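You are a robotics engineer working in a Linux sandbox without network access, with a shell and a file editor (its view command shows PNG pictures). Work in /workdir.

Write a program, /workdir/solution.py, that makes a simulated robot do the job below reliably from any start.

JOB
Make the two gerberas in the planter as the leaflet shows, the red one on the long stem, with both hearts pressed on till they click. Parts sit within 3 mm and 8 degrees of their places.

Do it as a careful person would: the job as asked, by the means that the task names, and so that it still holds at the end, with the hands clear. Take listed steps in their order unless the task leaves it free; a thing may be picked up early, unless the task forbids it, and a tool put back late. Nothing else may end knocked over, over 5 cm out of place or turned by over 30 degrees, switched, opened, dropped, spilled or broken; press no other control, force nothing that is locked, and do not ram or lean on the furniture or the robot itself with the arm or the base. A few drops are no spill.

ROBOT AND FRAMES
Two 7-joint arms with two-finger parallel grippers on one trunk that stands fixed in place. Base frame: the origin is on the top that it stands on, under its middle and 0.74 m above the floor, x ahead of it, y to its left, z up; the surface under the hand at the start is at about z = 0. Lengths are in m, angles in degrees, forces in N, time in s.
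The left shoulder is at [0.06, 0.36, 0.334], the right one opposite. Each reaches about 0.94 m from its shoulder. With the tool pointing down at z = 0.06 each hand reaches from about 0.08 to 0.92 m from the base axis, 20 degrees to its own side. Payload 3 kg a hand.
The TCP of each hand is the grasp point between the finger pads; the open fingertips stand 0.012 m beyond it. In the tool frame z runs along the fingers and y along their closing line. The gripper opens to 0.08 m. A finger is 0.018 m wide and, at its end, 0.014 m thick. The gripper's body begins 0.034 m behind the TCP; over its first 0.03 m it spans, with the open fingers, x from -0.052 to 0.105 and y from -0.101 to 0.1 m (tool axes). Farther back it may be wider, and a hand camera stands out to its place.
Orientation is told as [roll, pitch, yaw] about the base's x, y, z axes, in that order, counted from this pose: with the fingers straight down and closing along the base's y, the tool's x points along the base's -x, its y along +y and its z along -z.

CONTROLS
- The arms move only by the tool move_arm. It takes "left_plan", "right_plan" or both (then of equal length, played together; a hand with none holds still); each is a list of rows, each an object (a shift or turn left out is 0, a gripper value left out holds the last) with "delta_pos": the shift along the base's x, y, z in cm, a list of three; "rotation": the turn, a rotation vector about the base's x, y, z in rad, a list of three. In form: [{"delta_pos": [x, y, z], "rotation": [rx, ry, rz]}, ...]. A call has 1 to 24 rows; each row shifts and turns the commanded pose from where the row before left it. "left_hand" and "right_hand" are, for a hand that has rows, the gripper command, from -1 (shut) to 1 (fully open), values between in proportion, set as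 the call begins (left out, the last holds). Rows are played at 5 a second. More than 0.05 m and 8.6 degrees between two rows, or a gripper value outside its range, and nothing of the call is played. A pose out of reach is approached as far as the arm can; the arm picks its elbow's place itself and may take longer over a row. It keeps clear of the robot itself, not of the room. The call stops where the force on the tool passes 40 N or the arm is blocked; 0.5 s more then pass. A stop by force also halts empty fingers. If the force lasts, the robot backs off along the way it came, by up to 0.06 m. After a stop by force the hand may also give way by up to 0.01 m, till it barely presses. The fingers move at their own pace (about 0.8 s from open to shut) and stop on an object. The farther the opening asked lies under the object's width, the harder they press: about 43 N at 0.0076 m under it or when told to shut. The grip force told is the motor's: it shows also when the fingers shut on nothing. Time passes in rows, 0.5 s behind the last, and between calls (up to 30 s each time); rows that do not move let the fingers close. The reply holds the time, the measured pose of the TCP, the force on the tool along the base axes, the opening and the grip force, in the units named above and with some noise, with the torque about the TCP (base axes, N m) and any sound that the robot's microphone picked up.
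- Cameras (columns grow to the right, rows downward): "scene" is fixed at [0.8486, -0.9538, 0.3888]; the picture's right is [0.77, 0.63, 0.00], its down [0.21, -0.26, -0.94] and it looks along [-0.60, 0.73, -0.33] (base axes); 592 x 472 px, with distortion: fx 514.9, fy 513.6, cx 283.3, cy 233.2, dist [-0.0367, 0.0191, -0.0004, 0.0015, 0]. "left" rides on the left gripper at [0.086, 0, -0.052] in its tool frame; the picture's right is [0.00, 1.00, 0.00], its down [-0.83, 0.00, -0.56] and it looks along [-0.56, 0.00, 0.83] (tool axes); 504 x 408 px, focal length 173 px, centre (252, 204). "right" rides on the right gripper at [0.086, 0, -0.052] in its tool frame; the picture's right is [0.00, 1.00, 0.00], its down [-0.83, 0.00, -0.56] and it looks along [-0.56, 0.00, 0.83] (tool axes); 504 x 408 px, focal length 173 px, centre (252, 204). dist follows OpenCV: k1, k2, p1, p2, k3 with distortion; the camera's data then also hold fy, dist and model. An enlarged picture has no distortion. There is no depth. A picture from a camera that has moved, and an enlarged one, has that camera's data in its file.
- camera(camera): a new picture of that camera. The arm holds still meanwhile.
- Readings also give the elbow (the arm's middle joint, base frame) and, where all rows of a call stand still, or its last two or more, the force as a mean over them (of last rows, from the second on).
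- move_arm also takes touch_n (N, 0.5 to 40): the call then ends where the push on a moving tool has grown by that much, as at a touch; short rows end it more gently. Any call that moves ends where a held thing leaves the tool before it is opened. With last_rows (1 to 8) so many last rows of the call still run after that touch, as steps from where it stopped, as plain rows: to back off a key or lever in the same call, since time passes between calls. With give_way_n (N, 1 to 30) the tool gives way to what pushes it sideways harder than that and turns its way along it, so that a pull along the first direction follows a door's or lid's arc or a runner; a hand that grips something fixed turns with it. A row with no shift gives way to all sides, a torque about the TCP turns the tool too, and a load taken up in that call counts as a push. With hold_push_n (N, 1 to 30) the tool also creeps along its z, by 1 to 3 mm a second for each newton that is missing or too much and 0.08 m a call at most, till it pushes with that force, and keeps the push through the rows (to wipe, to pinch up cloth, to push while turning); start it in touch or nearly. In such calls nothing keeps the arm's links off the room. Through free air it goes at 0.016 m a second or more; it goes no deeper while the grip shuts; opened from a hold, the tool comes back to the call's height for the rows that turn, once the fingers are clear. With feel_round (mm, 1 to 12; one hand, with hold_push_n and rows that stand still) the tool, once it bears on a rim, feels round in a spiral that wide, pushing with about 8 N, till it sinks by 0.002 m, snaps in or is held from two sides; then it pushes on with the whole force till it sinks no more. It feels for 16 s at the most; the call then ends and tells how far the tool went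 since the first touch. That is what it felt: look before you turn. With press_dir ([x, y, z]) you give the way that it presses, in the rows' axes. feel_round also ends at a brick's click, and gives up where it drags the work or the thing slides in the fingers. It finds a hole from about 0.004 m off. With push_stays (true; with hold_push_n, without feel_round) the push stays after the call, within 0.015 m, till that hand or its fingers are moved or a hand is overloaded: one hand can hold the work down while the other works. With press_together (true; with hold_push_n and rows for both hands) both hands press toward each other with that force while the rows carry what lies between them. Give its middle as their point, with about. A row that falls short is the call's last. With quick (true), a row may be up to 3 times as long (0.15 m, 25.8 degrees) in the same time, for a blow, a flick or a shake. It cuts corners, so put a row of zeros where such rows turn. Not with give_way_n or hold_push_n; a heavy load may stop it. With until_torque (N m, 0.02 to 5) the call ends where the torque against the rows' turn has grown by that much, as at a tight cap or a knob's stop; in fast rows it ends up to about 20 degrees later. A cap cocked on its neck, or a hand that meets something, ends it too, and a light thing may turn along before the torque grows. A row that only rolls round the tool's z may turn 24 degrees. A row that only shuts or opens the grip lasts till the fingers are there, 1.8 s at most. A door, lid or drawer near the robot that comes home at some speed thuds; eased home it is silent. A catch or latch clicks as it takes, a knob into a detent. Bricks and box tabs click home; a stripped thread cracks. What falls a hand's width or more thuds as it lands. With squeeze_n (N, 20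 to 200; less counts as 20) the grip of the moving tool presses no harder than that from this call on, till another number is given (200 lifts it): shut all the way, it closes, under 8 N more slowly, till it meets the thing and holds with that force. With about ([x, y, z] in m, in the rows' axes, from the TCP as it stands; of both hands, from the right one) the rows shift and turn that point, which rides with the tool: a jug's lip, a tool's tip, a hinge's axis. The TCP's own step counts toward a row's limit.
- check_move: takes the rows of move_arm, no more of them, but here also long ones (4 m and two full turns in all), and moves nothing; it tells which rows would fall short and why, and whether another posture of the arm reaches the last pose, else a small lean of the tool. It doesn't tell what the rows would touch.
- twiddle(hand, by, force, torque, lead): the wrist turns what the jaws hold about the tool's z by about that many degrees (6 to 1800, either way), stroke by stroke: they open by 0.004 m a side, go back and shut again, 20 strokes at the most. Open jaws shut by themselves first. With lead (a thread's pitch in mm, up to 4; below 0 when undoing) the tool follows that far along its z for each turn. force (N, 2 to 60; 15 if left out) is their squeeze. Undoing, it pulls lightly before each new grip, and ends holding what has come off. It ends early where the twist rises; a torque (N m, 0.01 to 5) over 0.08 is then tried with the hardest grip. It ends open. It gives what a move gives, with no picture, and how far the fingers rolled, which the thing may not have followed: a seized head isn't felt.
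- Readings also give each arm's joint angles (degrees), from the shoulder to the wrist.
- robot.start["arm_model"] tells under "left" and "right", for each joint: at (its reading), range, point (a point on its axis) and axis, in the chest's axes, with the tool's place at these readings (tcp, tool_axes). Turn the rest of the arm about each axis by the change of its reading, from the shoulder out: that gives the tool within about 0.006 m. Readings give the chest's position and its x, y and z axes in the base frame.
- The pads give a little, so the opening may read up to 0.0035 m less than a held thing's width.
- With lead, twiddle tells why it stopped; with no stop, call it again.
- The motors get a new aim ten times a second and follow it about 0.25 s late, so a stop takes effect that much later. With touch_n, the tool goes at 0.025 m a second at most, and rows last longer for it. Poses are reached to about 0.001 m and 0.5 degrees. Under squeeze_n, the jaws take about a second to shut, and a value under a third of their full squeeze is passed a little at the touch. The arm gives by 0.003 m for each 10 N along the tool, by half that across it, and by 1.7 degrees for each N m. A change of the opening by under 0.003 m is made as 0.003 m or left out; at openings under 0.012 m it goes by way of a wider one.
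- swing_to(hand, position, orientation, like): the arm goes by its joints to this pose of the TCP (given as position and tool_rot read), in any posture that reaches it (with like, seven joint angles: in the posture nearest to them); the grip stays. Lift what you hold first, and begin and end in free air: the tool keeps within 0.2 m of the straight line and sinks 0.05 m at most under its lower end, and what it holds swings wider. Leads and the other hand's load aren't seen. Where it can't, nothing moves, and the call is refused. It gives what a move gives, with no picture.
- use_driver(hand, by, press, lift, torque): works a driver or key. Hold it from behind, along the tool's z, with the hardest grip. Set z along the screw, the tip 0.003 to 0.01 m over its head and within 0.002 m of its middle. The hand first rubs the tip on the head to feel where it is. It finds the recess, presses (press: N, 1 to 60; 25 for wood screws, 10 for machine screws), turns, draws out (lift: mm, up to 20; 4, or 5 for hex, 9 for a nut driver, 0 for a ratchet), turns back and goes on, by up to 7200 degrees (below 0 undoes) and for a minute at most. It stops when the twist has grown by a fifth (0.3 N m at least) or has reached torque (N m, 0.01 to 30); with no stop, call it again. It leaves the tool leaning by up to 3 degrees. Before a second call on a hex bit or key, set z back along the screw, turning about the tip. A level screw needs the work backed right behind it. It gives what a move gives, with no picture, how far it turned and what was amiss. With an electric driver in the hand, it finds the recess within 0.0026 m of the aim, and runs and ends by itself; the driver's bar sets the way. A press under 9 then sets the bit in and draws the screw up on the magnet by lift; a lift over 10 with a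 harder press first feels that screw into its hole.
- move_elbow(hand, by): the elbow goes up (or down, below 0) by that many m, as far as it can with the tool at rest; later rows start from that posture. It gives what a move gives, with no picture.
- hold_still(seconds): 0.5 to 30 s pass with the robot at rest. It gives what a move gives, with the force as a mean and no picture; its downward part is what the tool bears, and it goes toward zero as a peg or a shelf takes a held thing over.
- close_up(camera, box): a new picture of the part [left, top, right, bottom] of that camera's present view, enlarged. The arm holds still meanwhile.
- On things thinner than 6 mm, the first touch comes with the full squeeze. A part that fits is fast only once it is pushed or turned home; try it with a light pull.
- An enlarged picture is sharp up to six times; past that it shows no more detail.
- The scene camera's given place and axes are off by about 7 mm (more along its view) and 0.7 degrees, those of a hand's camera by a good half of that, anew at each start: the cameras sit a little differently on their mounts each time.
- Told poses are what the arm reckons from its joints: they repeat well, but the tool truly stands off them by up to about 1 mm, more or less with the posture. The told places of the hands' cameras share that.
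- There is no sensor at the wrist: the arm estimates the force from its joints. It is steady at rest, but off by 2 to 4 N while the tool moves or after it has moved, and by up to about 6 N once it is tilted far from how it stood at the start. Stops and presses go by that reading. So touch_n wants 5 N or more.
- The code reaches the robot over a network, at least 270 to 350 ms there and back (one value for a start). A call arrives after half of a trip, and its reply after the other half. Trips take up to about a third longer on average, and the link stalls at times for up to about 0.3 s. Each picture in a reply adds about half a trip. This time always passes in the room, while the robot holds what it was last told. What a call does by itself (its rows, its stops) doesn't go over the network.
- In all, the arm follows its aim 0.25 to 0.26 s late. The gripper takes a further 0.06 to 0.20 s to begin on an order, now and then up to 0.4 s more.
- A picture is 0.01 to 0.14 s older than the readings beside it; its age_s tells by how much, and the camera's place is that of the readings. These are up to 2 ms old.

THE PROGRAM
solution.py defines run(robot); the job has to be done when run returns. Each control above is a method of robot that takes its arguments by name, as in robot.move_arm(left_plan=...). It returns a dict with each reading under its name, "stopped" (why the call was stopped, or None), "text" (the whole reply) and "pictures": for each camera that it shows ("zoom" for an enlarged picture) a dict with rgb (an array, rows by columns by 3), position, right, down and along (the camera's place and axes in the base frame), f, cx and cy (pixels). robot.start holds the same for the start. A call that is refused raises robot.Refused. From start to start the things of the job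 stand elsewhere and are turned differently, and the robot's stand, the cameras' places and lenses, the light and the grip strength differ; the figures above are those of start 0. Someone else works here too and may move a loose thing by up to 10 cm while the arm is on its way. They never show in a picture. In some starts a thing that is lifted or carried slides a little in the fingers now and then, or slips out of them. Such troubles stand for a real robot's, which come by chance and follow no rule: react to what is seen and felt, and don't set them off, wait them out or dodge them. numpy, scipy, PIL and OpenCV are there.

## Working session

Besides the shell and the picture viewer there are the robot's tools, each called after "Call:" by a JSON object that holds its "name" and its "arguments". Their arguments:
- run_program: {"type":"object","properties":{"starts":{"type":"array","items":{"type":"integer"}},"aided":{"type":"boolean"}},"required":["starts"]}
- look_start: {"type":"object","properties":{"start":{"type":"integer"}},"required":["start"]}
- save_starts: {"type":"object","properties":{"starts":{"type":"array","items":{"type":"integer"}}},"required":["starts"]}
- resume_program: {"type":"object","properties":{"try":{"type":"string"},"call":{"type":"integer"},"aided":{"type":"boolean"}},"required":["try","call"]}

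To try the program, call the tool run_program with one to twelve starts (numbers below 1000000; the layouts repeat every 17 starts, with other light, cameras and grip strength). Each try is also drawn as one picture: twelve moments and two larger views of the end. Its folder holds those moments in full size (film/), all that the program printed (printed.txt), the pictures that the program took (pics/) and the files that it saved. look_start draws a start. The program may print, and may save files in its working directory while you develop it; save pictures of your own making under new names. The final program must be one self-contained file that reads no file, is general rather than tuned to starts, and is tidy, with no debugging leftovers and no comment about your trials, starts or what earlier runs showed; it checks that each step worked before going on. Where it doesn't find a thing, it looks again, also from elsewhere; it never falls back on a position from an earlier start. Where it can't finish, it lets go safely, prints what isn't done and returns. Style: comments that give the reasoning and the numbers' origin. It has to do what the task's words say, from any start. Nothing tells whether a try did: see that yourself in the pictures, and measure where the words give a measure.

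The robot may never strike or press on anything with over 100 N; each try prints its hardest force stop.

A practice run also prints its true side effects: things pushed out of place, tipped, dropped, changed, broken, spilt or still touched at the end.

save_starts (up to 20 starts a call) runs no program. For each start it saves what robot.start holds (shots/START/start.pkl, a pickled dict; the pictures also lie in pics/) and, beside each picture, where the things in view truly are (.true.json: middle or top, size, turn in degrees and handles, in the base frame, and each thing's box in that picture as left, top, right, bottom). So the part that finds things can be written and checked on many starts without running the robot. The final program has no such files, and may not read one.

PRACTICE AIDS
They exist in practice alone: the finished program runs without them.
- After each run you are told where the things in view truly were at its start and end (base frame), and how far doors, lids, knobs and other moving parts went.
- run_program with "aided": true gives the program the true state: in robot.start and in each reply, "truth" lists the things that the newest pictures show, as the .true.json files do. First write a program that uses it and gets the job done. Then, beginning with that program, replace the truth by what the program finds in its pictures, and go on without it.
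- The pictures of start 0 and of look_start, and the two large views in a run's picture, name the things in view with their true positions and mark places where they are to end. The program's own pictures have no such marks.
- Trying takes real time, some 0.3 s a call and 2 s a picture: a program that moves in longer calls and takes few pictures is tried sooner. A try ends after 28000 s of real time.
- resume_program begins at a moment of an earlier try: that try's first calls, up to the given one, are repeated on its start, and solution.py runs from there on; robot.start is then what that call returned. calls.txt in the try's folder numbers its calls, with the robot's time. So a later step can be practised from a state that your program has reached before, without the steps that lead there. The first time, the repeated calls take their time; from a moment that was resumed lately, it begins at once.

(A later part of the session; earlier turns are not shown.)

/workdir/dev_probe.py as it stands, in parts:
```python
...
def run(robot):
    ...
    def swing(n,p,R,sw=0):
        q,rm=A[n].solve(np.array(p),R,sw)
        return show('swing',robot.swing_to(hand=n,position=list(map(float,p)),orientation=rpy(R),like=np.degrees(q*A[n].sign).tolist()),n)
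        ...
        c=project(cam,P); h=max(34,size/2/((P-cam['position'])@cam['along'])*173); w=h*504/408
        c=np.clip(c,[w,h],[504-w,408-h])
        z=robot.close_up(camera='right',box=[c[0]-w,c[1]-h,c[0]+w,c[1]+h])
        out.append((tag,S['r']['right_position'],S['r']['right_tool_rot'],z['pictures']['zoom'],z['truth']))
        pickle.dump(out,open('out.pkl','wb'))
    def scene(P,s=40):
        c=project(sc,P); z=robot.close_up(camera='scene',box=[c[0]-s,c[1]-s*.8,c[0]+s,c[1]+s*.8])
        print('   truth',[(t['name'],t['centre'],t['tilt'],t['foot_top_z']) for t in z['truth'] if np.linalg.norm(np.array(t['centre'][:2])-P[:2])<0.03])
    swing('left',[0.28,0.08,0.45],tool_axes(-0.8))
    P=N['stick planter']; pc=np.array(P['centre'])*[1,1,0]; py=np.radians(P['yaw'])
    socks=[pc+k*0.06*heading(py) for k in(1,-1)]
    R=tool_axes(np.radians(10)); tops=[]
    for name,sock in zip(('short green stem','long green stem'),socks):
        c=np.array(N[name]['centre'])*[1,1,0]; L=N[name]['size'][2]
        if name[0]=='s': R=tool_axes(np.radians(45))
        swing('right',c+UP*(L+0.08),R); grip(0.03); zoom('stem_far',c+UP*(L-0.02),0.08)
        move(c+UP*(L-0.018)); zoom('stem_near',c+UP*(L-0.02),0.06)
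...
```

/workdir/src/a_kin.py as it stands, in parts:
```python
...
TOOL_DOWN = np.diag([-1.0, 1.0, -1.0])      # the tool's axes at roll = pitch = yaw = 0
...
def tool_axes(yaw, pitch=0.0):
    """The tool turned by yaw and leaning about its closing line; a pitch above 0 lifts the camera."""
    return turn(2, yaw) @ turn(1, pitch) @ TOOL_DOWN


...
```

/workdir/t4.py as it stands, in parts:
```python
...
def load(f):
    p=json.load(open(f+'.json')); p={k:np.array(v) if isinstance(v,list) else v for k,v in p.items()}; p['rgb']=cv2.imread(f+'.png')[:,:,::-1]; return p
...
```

View /workdir/m1.png

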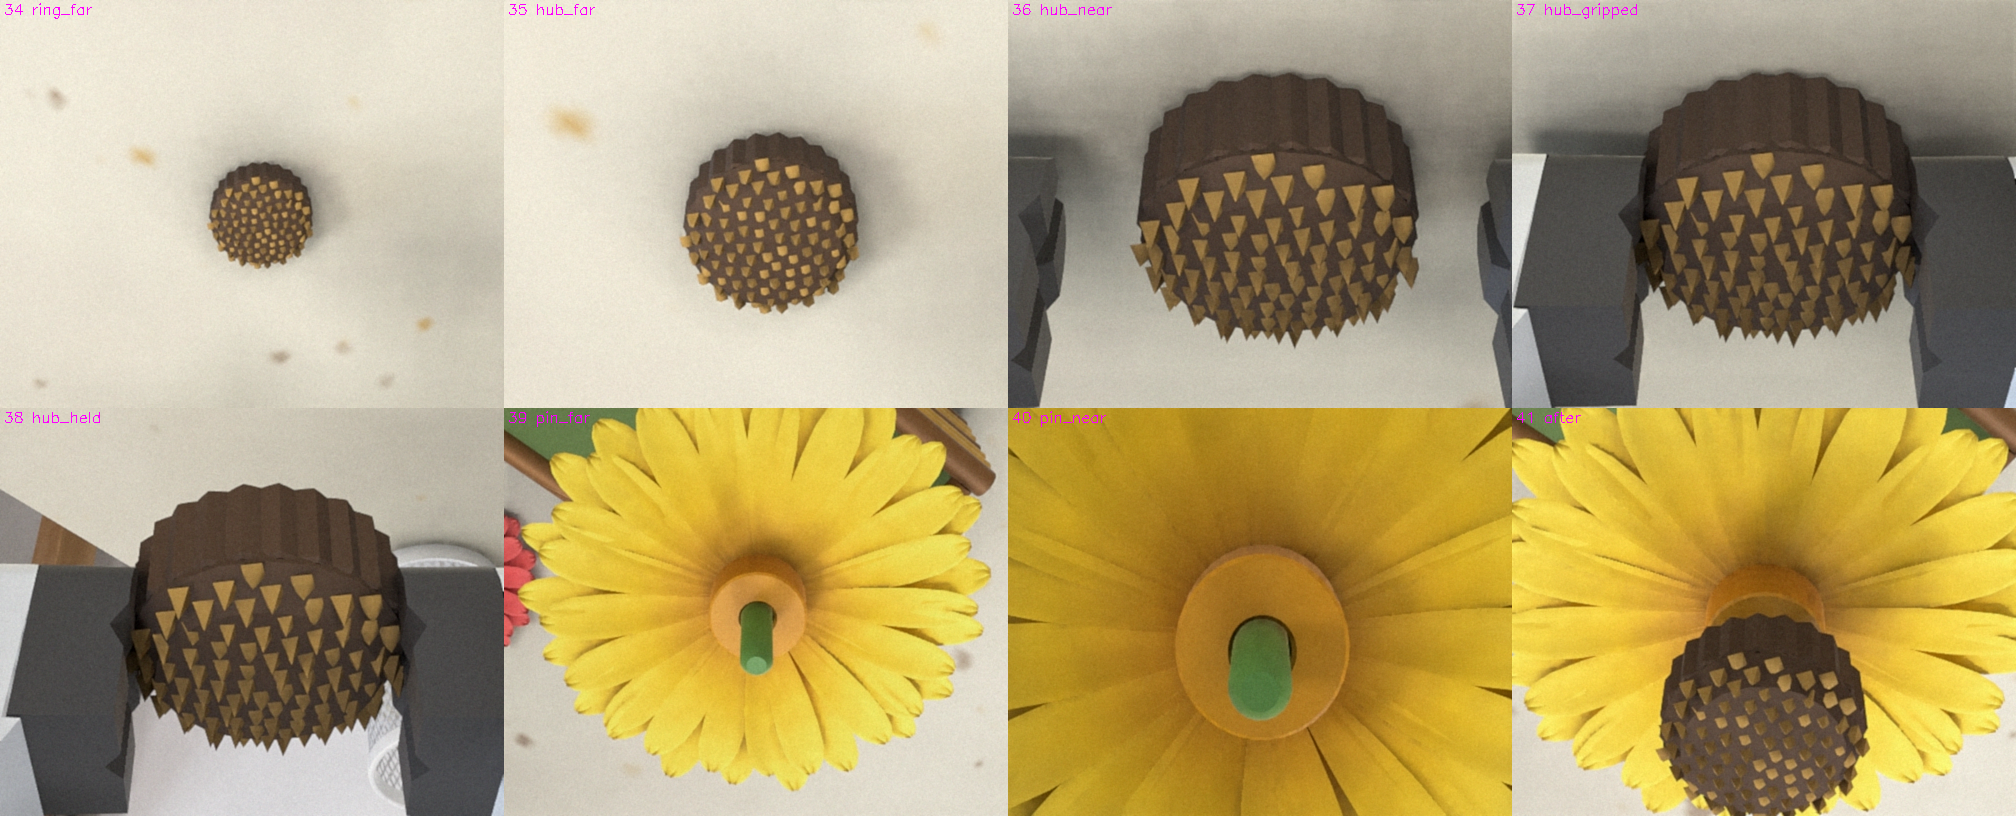

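View /workdir/runs/007_start10/film.png

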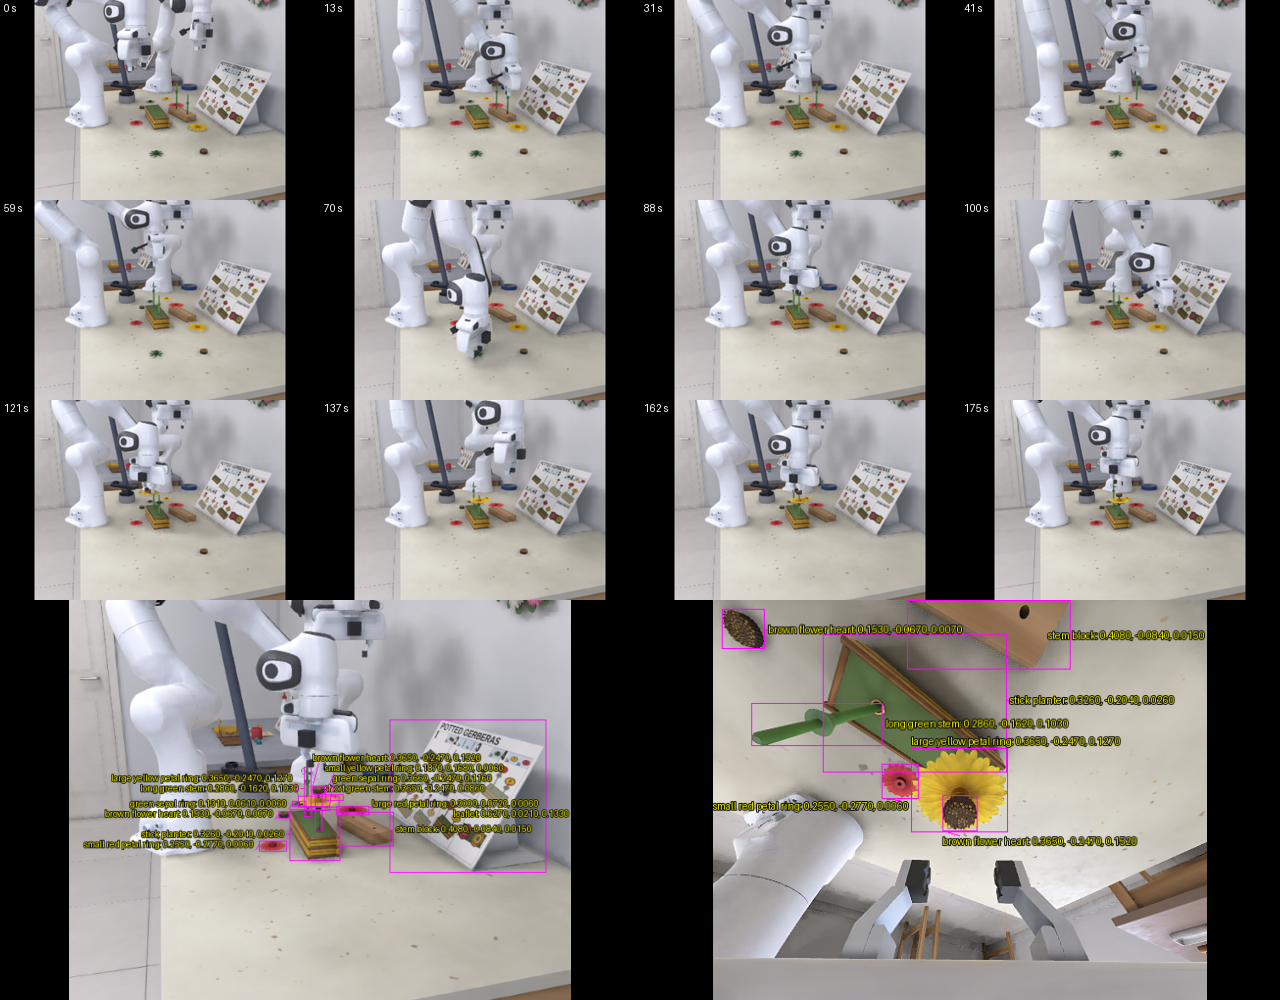

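```bash
cd /workdir; cat > t5.py <<'E'
exec(open('src/a_kin.py').read())
import pickle
np.set_printoptions(suppress=True,linewidth=200)
o=pickle.load(open('runs/007_start10/out.pkl','rb'))
a=np.arctan2(.5626,.8267)
M=np.array([[0,1,0],[-np.cos(a),0,-np.sin(a)],[-np.sin(a),0,np.cos(a)]]).T
for tag,p,rot,pic,tr in o:
    R=np.stack([pic['right'],pic['down'],pic['along']],1)@M.T
    R2=Rotation.from_euler('xyz',rot,degrees=True).as_matrix()@TOOL_DOWN
    d=pic['position']-p
    print(tag.ljust(13),p,rot[2],'base',((d-R@[.0863,0,-.052])*1e3).round(2),'tool',(R.T@d*1e3).round(2),np.degrees(Rotation.from_matrix(R@R2.T).as_rotvec()).round(2))
E
python3 t5.py
```

```text
stem_far      [0.4502, -0.1105, 0.211] 45.0 base [-0.67 -0.44 -0.63] tool [ 87.1    0.16 -51.38] [0.05 0.08 0.05]
stem_near     [0.4502, -0.1113, 0.1124] 45.0 base [-0.75 -0.55 -0.39] tool [ 87.21   0.14 -51.61] [ 0.   -0.    0.03]
stem_gripped  [0.45, -0.1112, 0.1126] 45.0 base [-0.54 -0.65 -0.59] tool [ 87.14  -0.08 -51.42] [0.08 0.07 0.03]
stem_held     [0.4499, -0.1111, 0.1907] 45.0 base [-0.65 -0.46 -0.92] tool [ 87.09   0.13 -51.09] [0.06 0.08 0.03]
stem_foot     [0.4499, -0.1111, 0.1907] 45.0 base [-0.64 -0.46 -1.01] tool [ 87.09   0.13 -51.  ] [0.06 0.07 0.03]
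over_socket   [0.3669, -0.248, 0.1873] 45.1 base [-0.16 -0.16 -0.53] tool [ 86.53   0.   -51.48] [-0.03  0.14 -0.05]
at_socket     [0.3672, -0.2477, 0.17] 45.0 base [-0.46 -0.14 -0.61] tool [ 86.73   0.23 -51.39] [0.06 0.07 0.05]
planted       [0.3673, -0.247, 0.1326] 45.0 base [-0.72 -0.28 -0.6 ] tool [ 87.02   0.3  -51.41] [ 0.04  0.08 -0.  ]
planted_far   [0.3664, -0.2476, 0.212] 45.0 base [-0.15 -0.19 -0.48] tool [ 86.54  -0.02 -51.52] [0.09 0.07 0.05]
stem_far      [0.365, -0.0583, 0.2459] 45.0 base [-0.4  -0.49 -0.65] tool [ 86.91  -0.06 -51.35] [ 0.05  0.04 -0.02]
stem_near     [0.3647, -0.0577, 0.148] 45.0 base [-0.74 -0.75 -0.56] tool [ 87.35  -0.01 -51.44] [ 0.13 -0.01 -0.  ]
stem_gripped  [0.3646, -0.0581, 0.1479] 45.0 base [-0.64 -0.33 -0.45] tool [ 86.99   0.2  -51.56] [0.07 0.06 0.  ]
stem_held     [0.3646, -0.0579, 0.2253] 45.0 base [-0.14 -0.36 -0.49] tool [ 86.66  -0.15 -51.52] [0.04 0.07 0.01]
stem_foot     [0.3646, -0.0579, 0.2253] 45.0 base [-0.15 -0.46 -0.58] tool [ 86.73  -0.23 -51.42] [0.04 0.06 0.01]
over_socket   [0.2855, -0.1598, 0.2225] 45.0 base [-0.47 -0.41 -0.65] tool [ 86.91   0.04 -51.34] [ 0.   0.1 -0. ]
at_socket     [0.2851, -0.1597, 0.2056] 45.0 base [-0.22 -0.26 -0.76] tool [ 86.64  -0.02 -51.25] [ 0.05  0.05 -0.  ]
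planted       [0.2855, -0.1601, 0.1674] 45.0 base [-0.68 -0.3  -0.41] tool [ 87.     0.27 -51.58] [0.01 0.08 0.03]
planted_far   [0.2854, -0.1605, 0.2471] 45.0 base [-0.72 -0.32  0.04] tool [ 87.03   0.28 -52.03] [0.02 0.04 0.01]
ring_far      [0.495, -0.5019, 0.0998] 0.2 base [-0.56 -0.03 -0.39] tool [ 86.86  -0.04 -51.6 ] [ 0.11  0.06 -0.01]
hub_far       [0.495, -0.5019, 0.0998] 0.2 base [-0.56 -0.03 -0.39] tool [ 86.86  -0.04 -51.6 ] [ 0.11  0.06 -0.01]
hub_near      [0.494, -0.5018, 0.0163] 0.2 base [-0.26 -0.34 -0.69] tool [ 86.56  -0.34 -51.31] [ 0.12  0.06 -0.03]
hub_gripped   [0.4941, -0.5018, 0.0163] 0.2 base [-0.36 -0.33 -0.69] tool [ 86.66  -0.34 -51.31] [ 0.02  0.06 -0.02]
hub_held      [0.4759, -0.4634, 0.28] 0.2 base [-0.25 -0.24 -0.69] tool [ 86.56  -0.25 -51.32] [ 0.11 -0.04 -0.02]
pin_far       [0.3668, -0.2479, 0.2605] -99.7 base [-0.22 -0.04 -0.47] tool [ 86.22  -0.22 -51.53] [ 0.05 -0.01  0.01]
pin_near      [0.3547, -0.3162, 0.1913] -100.1 base [-0.65 -0.59 -1.32] tool [ 85.61  -0.54 -50.68] [ 0.1   0.08 -0.02]
after         [0.3671, -0.2483, 0.227] -100.1 base [-0.15  0.11 -0.92] tool [ 86.38  -0.16 -51.09] [ 0.08 -0.02 -0.02]
ring_far      [0.5335, -0.184, 0.1001] 44.9 base [-0.55 -0.3  -0.53] tool [ 86.9    0.17 -51.46] [ 0.09  0.03 -0.04]
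hub_far       [0.5335, -0.184, 0.1001] 44.9 base [-0.55 -0.3  -0.53] tool [ 86.9    0.17 -51.46] [ 0.09  0.03 -0.04]
hub_near      [0.534, -0.1838, 0.0164] 44.9 base [-0.57 -0.51 -0.77] tool [ 87.06   0.04 -51.24] [ 0.08  0.04 -0.03]
hub_gripped   [0.5341, -0.1838, 0.0164] 44.9 base [-0.65 -0.51 -0.76] tool [ 87.13   0.09 -51.25] [ 0.08  0.03 -0.03]
hub_held      [0.5083, -0.1933, 0.2798] 44.9 base [-0.24 -0.22 -0.46] tool [ 86.64   0.01 -51.54] [ 0.06  0.02 -0.04]
pin_far       [0.3668, -0.248, 0.2605] -99.7 base [-0.13  0.13 -0.56] tool [ 86.41  -0.15 -51.44] [0.11 0.03 0.02]
pin_near      [0.3545, -0.3166, 0.1907] -100.1 base [-0.53 -0.12 -0.3 ] tool [ 86.09  -0.51 -51.7 ] [ 0.04  0.02 -0.01]
after         [0.3666, -0.2479, 0.197] -100.1 base [-0.05 -0.09 -0.64] tool [ 86.19  -0.04 -51.36] [ 0.07  0.05 -0.  ]
ring_far      [0.6461, -0.4064, 0.0998] 0.0 base [-0.57 -0.4  -0.56] tool [ 86.88  -0.4  -51.44] [0.06 0.07 0.03]
hub_far       [0.6461, -0.4064, 0.0998] 0.0 base [-0.57 -0.4  -0.56] tool [ 86.88  -0.4  -51.44] [0.06 0.07 0.03]
hub_near      [0.645, -0.4063, 0.0167] 0.0 base [-0.58 -0.11 -0.78] tool [ 86.89  -0.11 -51.23] [0.05 0.08 0.03]
hub_gripped   [0.645, -0.4062, 0.0165] 0.0 base [-0.59 -0.21 -0.68] tool [ 86.89  -0.21 -51.32] [ 0.05 -0.01  0.03]
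hub_held      [0.604, -0.3818, 0.2806] 0.0 base [-0.38 -0.39 -0.57] tool [ 86.68  -0.4  -51.43] [ 0.03 -0.02  0.06]
pin_far       [0.3667, -0.2478, 0.2606] -99.8 base [ 0.05 -0.24 -0.72] tool [ 86.08   0.09 -51.28] [0.05 0.04 0.05]
pin_near      [0.3549, -0.3166, 0.1904] -99.8 base [-0.33 -0.12 -0.44] tool [ 86.13  -0.31 -51.55] [0.07 0.02 0.05]
after         [0.3668, -0.2481, 0.2126] -99.8 base [-0.03 -0.17 -0.11] tool [ 86.13  -0.02 -51.89] [0.09 0.06 0.03]
```

```bash
cd /workdir; python3 - <<'E'
s=open('dev_probe.py').read()
head=s[:s.index("    swing('left',[0.28")]
open('dev_head.py','w').write(head)
open('dev_probe.py','w').write(head+'''
    np.set_printoptions(suppress=True,linewidth=200)
    a=np.arctan2(.5626,.8267)
    M=np.array([[0,1,0],[-np.cos(a),0,-np.sin(a)],[-np.sin(a),0,np.cos(a)]]).T
    def cam(n):
        pic=robot.close_up(camera=n,box=[200,200,284,268])['pictures']['zoom']
        R=np.stack([pic['right'],pic['down'],pic['along']],1)@M.T
        return pic['position']-R@[.0863,0,-.052]
    swing('right',[0.3,-0.75,0.45],tool_axes(-1.0))
    for n,p0,yaw in (('left',[0.30,-0.25,0.30],-1.0),):
        swing(n,p0,tool_axes(yaw)); cmd=np.array(p0)
        def step(d,rows=1,pic=False,**kw):
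            nonlocal cmd
            cmd=cmd+np.array(d)/1000
            r=robot.move_arm(**{n+'_plan':[{'delta_pos':(np.array(d)/10/rows).tolist()}]*rows},**kw)
            e=(np.array(r[n+'_position'])-cmd)*1e3
            s=''
            if pic: s=' cam '+str(((cam(n)-cmd)*1e3).round(1))
            print(d,rows,kw,'err',e.round(1),r[n+'_tool_rot'],r['clock'],s)
        for k in range(3): step([0,0,0],pic=True)
        step([0,0,-30],2,pic=True); step([0,0,0],pic=True); step([0,0,0],5,pic=True)
        for d in ([.3,0,0],[.3,0,0],[.3,0,0],[-.5,0,0],[-.5,0,0],[0,.5,0],[0,.5,0],[0,-1,0],[1,0,0],[-1,0,0]): step(d)
        for k in range(4): step([0,0,-3],2)
        for k in range(4): step([0,0,-3],6)
        for k in range(3): step([0,0,-6],4,touch_n=6)
        step([50,0,0],2,pic=True); step([0,0,0],pic=True)
        for k in range(4): step([0,0,-3],2)
        step([0,50,0],2,pic=True); step([0,0,0],pic=True)
        for k in range(4): step([0,0,-3],2)
''')
E
cat src/a_kin.py dev_probe.py > solution.py
```

```text
(no output)
```

Call:
{"name": "run_program", "arguments": {"starts": [5], "aided": true}}

```text
start 5: the program ran to its end; ended at 62 s after 51 calls; force stops 0; side effects: none; picture: runs/008_start5/film.png
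truly, at the start (base frame, m): stick planter middle [0.238, -0.271, 0.026], turned 91.0 degrees; long green stem middle [0.349, -0.09, 0.083], turned 23.0 degrees; green sepal ring middle [0.063, -0.226, 0.006], turned -173.0 degrees; large red petal ring middle [0.225, -0.024, 0.006], turned 129.0 degrees; small red petal ring middle [0.489, -0.402, 0.006], turned -55.0 degrees; short green stem middle [0.388, -0.182, 0.066], turned 23.0 degrees; green sepal ring middle [0.344, -0.386, 0.006], turned 138.0 degrees; large yellow petal ring middle [0.61, -0.256, 0.006], turned -123.0 degrees; small yellow petal ring middle [0.29, 0.22, 0.006], turned -169.0 degrees; brown flower heart middle [0.085, 0.016, 0.007], turned -164.0 degrees; brown flower heart middle [0.477, -0.206, 0.007], turned 111.0 degrees; leaflet middle [0.596, 0.008, 0.133], turned -45.0 degrees; stem block middle [0.368, -0.136, 0.015], turned -67.0 degrees
truly, at the end (base frame, m): stick planter middle [0.238, -0.271, 0.026], turned 91.0 degrees; long green stem middle [0.349, -0.09, 0.083], turned 23.0 degrees; green sepal ring middle [0.063, -0.226, 0.006], turned -173.0 degrees; large red petal ring middle [0.225, -0.024, 0.006], turned 129.0 degrees; small red petal ring middle [0.489, -0.402, 0.006], turned -55.0 degrees; short green stem middle [0.388, -0.182, 0.066], turned 23.0 degrees; green sepal ring middle [0.344, -0.386, 0.006], turned 138.0 degrees; large yellow petal ring middle [0.61, -0.256, 0.006], turned -123.0 degrees; small yellow petal ring middle [0.29, 0.22, 0.006], turned -169.0 degrees; brown flower heart middle [0.085, 0.016, 0.007], turned -164.0 degrees; brown flower heart middle [0.477, -0.206, 0.007], turned 111.0 degrees; stem block middle [0.368, -0.136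, 0.015], turned -67.0 degrees; leaflet middle [0.596, 0.008, 0.133], turned -45.0 degrees
0.0, -57.2] 6.8  cam [-0.1 -0.6  0.4]
[0, 0, 0] 1 {} err [-0.4  0.2 -0.7] [0.1, 0.0, -57.2] 8.4  cam [-0.1 -0.6  0.4]
[0, 0, -30] 2 {} err [ 0.1  0.2 -0.1] [0.1, 0.0, -57.2] 10.3  cam [-0.1 -0.9  0.9]
[0, 0, 0] 1 {} err [-0.1  0.1  0.1] [0.1, 0.0, -57.2] 11.9  cam [-0.1 -0.9  0.9]
[0, 0, 0] 5 {} err [-0.1  0.1  0.1] [0.1, 0.0, -57.2] 14.4  cam [-0.1 -0.9  0.9]
[0.3, 0, 0] 1 {} err [-0.4  0.1  0.1] [0.1, 0.0, -57.2] 16.0 
[0.3, 0, 0] 1 {} err [ 0.5 -0.3  0.2] [0.1, 0.0, -57.2] 17.1 
[0.3, 0, 0] 1 {} err [-0.  -0.2  0.1] [0.1, 0.0, -57.2] 18.1 
[-0.5, 0, 0] 1 {} err [ 0.6 -0.2  0.1] [0.1, 0.0, -57.2] 19.2 
[-0.5, 0, 0] 1 {} err [-0.1  0.1  0. ] [0.1, 0.0, -57.2] 20.3 
[0, 0.5, 0] 1 {} err [-0.  -0.5  0. ] [0.1, 0.0, -57.2] 21.4 
[0, 0.5, 0] 1 {} err [0.4 0.3 0. ] [0.1, 0.0, -57.2] 22.4 
[0, -1, 0] 1 {} err [-0.2  0.   0. ] [0.1, 0.0, -57.2] 23.4 
[1, 0, 0] 1 {} err [-0.1 -0.5 -0.1] [0.1, 0.0, -57.2] 24.5 
[-1, 0, 0] 1 {} err [-0.2  0.1 -0.2] [0.1, 0.0, -57.2] 25.6 
[0, 0, -3] 2 {} err [-0.1  0.   0.1] [0.1, 0.0, -57.2] 26.9 
[0, 0, -3] 2 {} err [ 0.1 -0.2  0.4] [0.1, 0.0, -57.2] 28.2 
[0, 0, -3] 2 {} err [-0.  -0.1 -0.5] [0.1, 0.0, -57.2] 29.6 
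[0, 0, -3] 2 {} err [-0.   0.   0.2] [0.1, 0.0, -57.2] 30.8 
[0, 0, -3] 6 {} err [-0.1  0.1  0.1] [0.1, 0.0, -57.2] 33.0 
[0, 0, -3] 6 {} err [-0.1 -0.2 -0.5] [0.1, 0.0, -57.2] 35.0 
[0, 0, -3] 6 {} err [-0.1 -0.3 -0.7] [0.1, 0.0, -57.2] 37.1 
[0, 0, -3] 6 {} err [-0.1 -0.2 -0.1] [0.1, 0.0, -57.2] 39.2 
[0, 0, -6] 4 {'touch_n': 6} err [-0.   0.1 -0.2] [0.1, 0.0, -57.2] 41.0 
[0, 0, -6] 4 {'touch_n': 6} err [ 0.1 -0.2 -0.4] [0.1, 0.0, -57.2] 42.7 
[0, 0, -6] 4 {'touch_n': 6} err [ 0.1  0.1 -0.5] [0.1, 0.0, -57.2] 44.4 
[50, 0, 0] 2 {} err [-0.  -0.1  0.3] [0.0, 0.1, -57.2] 45.6  cam [-0.  -0.9  1. ]
[0, 0, 0] 1 {} err [-0.1  0.1  0.1] [0.1, 0.0, -57.2] 47.3  cam [-0.1 -0.9  1.1]
[0, 0, -3] 2 {} err [-0.2 -0.1 -0.4] [0.1, 0.0, -57.2] 49.0 
[0, 0, -3] 2 {} err [-0.2  0.   0.4] [0.1, 0.0, -57.2] 50.4 
[0, 0, -3] 2 {} err [-0.1 -0.4 -0.4] [0.1, 0.0, -57.2] 51.6 
[0, 0, -3] 2 {} err [-0.  -0.3  0.2] [0.1, 0.0, -57.2] 52.9 
[0, 50, 0] 2 {} err [-0.2  0.7  0.4] [0.0, -0.1, -57.2] 54.2  cam [-0.3 -0.4  1.4]
[0, 0, 0] 1 {} err [-0.3  0.2  0.2] [0.1, 0.0, -57.2] 55.9  cam [-0.2 -0.4  1.4]
[0, 0, -3] 2 {} err [-0.   0.3 -0.5] [0.1, 0.0, -57.2] 57.8 
[0, 0, -3] 2 {} err [-0.  -0.1  0.1] [0.1, 0.0, -57.2] 59.1 
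[0, 0, -3] 2 {} err [-0.1  0.   0.3] [0.1, 0.0, -57.2] 60.4 
[0, 0, -3] 2 {} err [-0.4  0.2 -0.2] [0.1, 0.0, -57.2] 61.7
```

```bash
cd /workdir; cat runs/008*/printed.txt | cut -c1-200
```

```text
swing 1.9 [0.2996, -0.7503, 0.45] [0.2, -0.2, -57.3] F [-0.1, -1.5, -0.5] w 0.08 0.1 [-56.2, -18.8, -2.0, 121.3, -0.5, 77.3, -0.7] None {}
swing 3.9 [0.2992, -0.2507, 0.2995] [0.1, 0.0, -57.2] F [-0.1, 1.5, -1.6] w 0.08 0.1 [67.0, 20.3, 1.8, 95.9, -0.8, 63.9, 11.9] None {}
[0, 0, 0] 1 {} err [-0.4  0.2 -0.7] [0.1, 0.0, -57.2] 5.1  cam [-0.1 -0.6  0.4]
[0, 0, 0] 1 {} err [-0.4  0.2 -0.7] [0.1, 0.0, -57.2] 6.8  cam [-0.1 -0.6  0.4]
[0, 0, 0] 1 {} err [-0.4  0.2 -0.7] [0.1, 0.0, -57.2] 8.4  cam [-0.1 -0.6  0.4]
[0, 0, -30] 2 {} err [ 0.1  0.2 -0.1] [0.1, 0.0, -57.2] 10.3  cam [-0.1 -0.9  0.9]
[0, 0, 0] 1 {} err [-0.1  0.1  0.1] [0.1, 0.0, -57.2] 11.9  cam [-0.1 -0.9  0.9]
[0, 0, 0] 5 {} err [-0.1  0.1  0.1] [0.1, 0.0, -57.2] 14.4  cam [-0.1 -0.9  0.9]
[0.3, 0, 0] 1 {} err [-0.4  0.1  0.1] [0.1, 0.0, -57.2] 16.0 
[0.3, 0, 0] 1 {} err [ 0.5 -0.3  0.2] [0.1, 0.0, -57.2] 17.1 
[0.3, 0, 0] 1 {} err [-0.  -0.2  0.1] [0.1, 0.0, -57.2] 18.1 
[-0.5, 0, 0] 1 {} err [ 0.6 -0.2  0.1] [0.1, 0.0, -57.2] 19.2 
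[-0.5, 0, 0] 1 {} err [-0.1  0.1  0. ] [0.1, 0.0, -57.2] 20.3 
[0, 0.5, 0] 1 {} err [-0.  -0.5  0. ] [0.1, 0.0, -57.2] 21.4 
[0, 0.5, 0] 1 {} err [0.4 0.3 0. ] [0.1, 0.0, -57.2] 22.4 
[0, -1, 0] 1 {} err [-0.2  0.   0. ] [0.1, 0.0, -57.2] 23.4 
[1, 0, 0] 1 {} err [-0.1 -0.5 -0.1] [0.1, 0.0, -57.2] 24.5 
[-1, 0, 0] 1 {} err [-0.2  0.1 -0.2] [0.1, 0.0, -57.2] 25.6 
[0, 0, -3] 2 {} err [-0.1  0.   0.1] [0.1, 0.0, -57.2] 26.9 
[0, 0, -3] 2 {} err [ 0.1 -0.2  0.4] [0.1, 0.0, -57.2] 28.2 
[0, 0, -3] 2 {} err [-0.  -0.1 -0.5] [0.1, 0.0, -57.2] 29.6 
[0, 0, -3] 2 {} err [-0.   0.   0.2] [0.1, 0.0, -57.2] 30.8 
[0, 0, -3] 6 {} err [-0.1  0.1  0.1] [0.1, 0.0, -57.2] 33.0 
[0, 0, -3] 6 {} err [-0.1 -0.2 -0.5] [0.1, 0.0, -57.2] 35.0 
[0, 0, -3] 6 {} err [-0.1 -0.3 -0.7] [0.1, 0.0, -57.2] 37.1 
[0, 0, -3] 6 {} err [-0.1 -0.2 -0.1] [0.1, 0.0, -57.2] 39.2 
[0, 0, -6] 4 {'touch_n': 6} err [-0.   0.1 -0.2] [0.1, 0.0, -57.2] 41.0 
[0, 0, -6] 4 {'touch_n': 6} err [ 0.1 -0.2 -0.4] [0.1, 0.0, -57.2] 42.7 
[0, 0, -6] 4 {'touch_n': 6} err [ 0.1  0.1 -0.5] [0.1, 0.0, -57.2] 44.4 
[50, 0, 0] 2 {} err [-0.  -0.1  0.3] [0.0, 0.1, -57.2] 45.6  cam [-0.  -0.9  1. ]
[0, 0, 0] 1 {} err [-0.1  0.1  0.1] [0.1, 0.0, -57.2] 47.3  cam [-0.1 -0.9  1.1]
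[0, 0, -3] 2 {} err [-0.2 -0.1 -0.4] [0.1, 0.0, -57.2] 49.0 
[0, 0, -3] 2 {} err [-0.2  0.   0.4] [0.1, 0.0, -57.2] 50.4 
[0, 0, -3] 2 {} err [-0.1 -0.4 -0.4] [0.1, 0.0, -57.2] 51.6 
[0, 0, -3] 2 {} err [-0.  -0.3  0.2] [0.1, 0.0, -57.2] 52.9 
[0, 50, 0] 2 {} err [-0.2  0.7  0.4] [0.0, -0.1, -57.2] 54.2  cam [-0.3 -0.4  1.4]
[0, 0, 0] 1 {} err [-0.3  0.2  0.2] [0.1, 0.0, -57.2] 55.9  cam [-0.2 -0.4  1.4]
[0, 0, -3] 2 {} err [-0.   0.3 -0.5] [0.1, 0.0, -57.2] 57.8 
[0, 0, -3] 2 {} err [-0.  -0.1  0.1] [0.1, 0.0, -57.2] 59.1 
[0, 0, -3] 2 {} err [-0.1  0.   0.3] [0.1, 0.0, -57.2] 60.4 
[0, 0, -3] 2 {} err [-0.4  0.2 -0.2] [0.1, 0.0, -57.2] 61.7 
```

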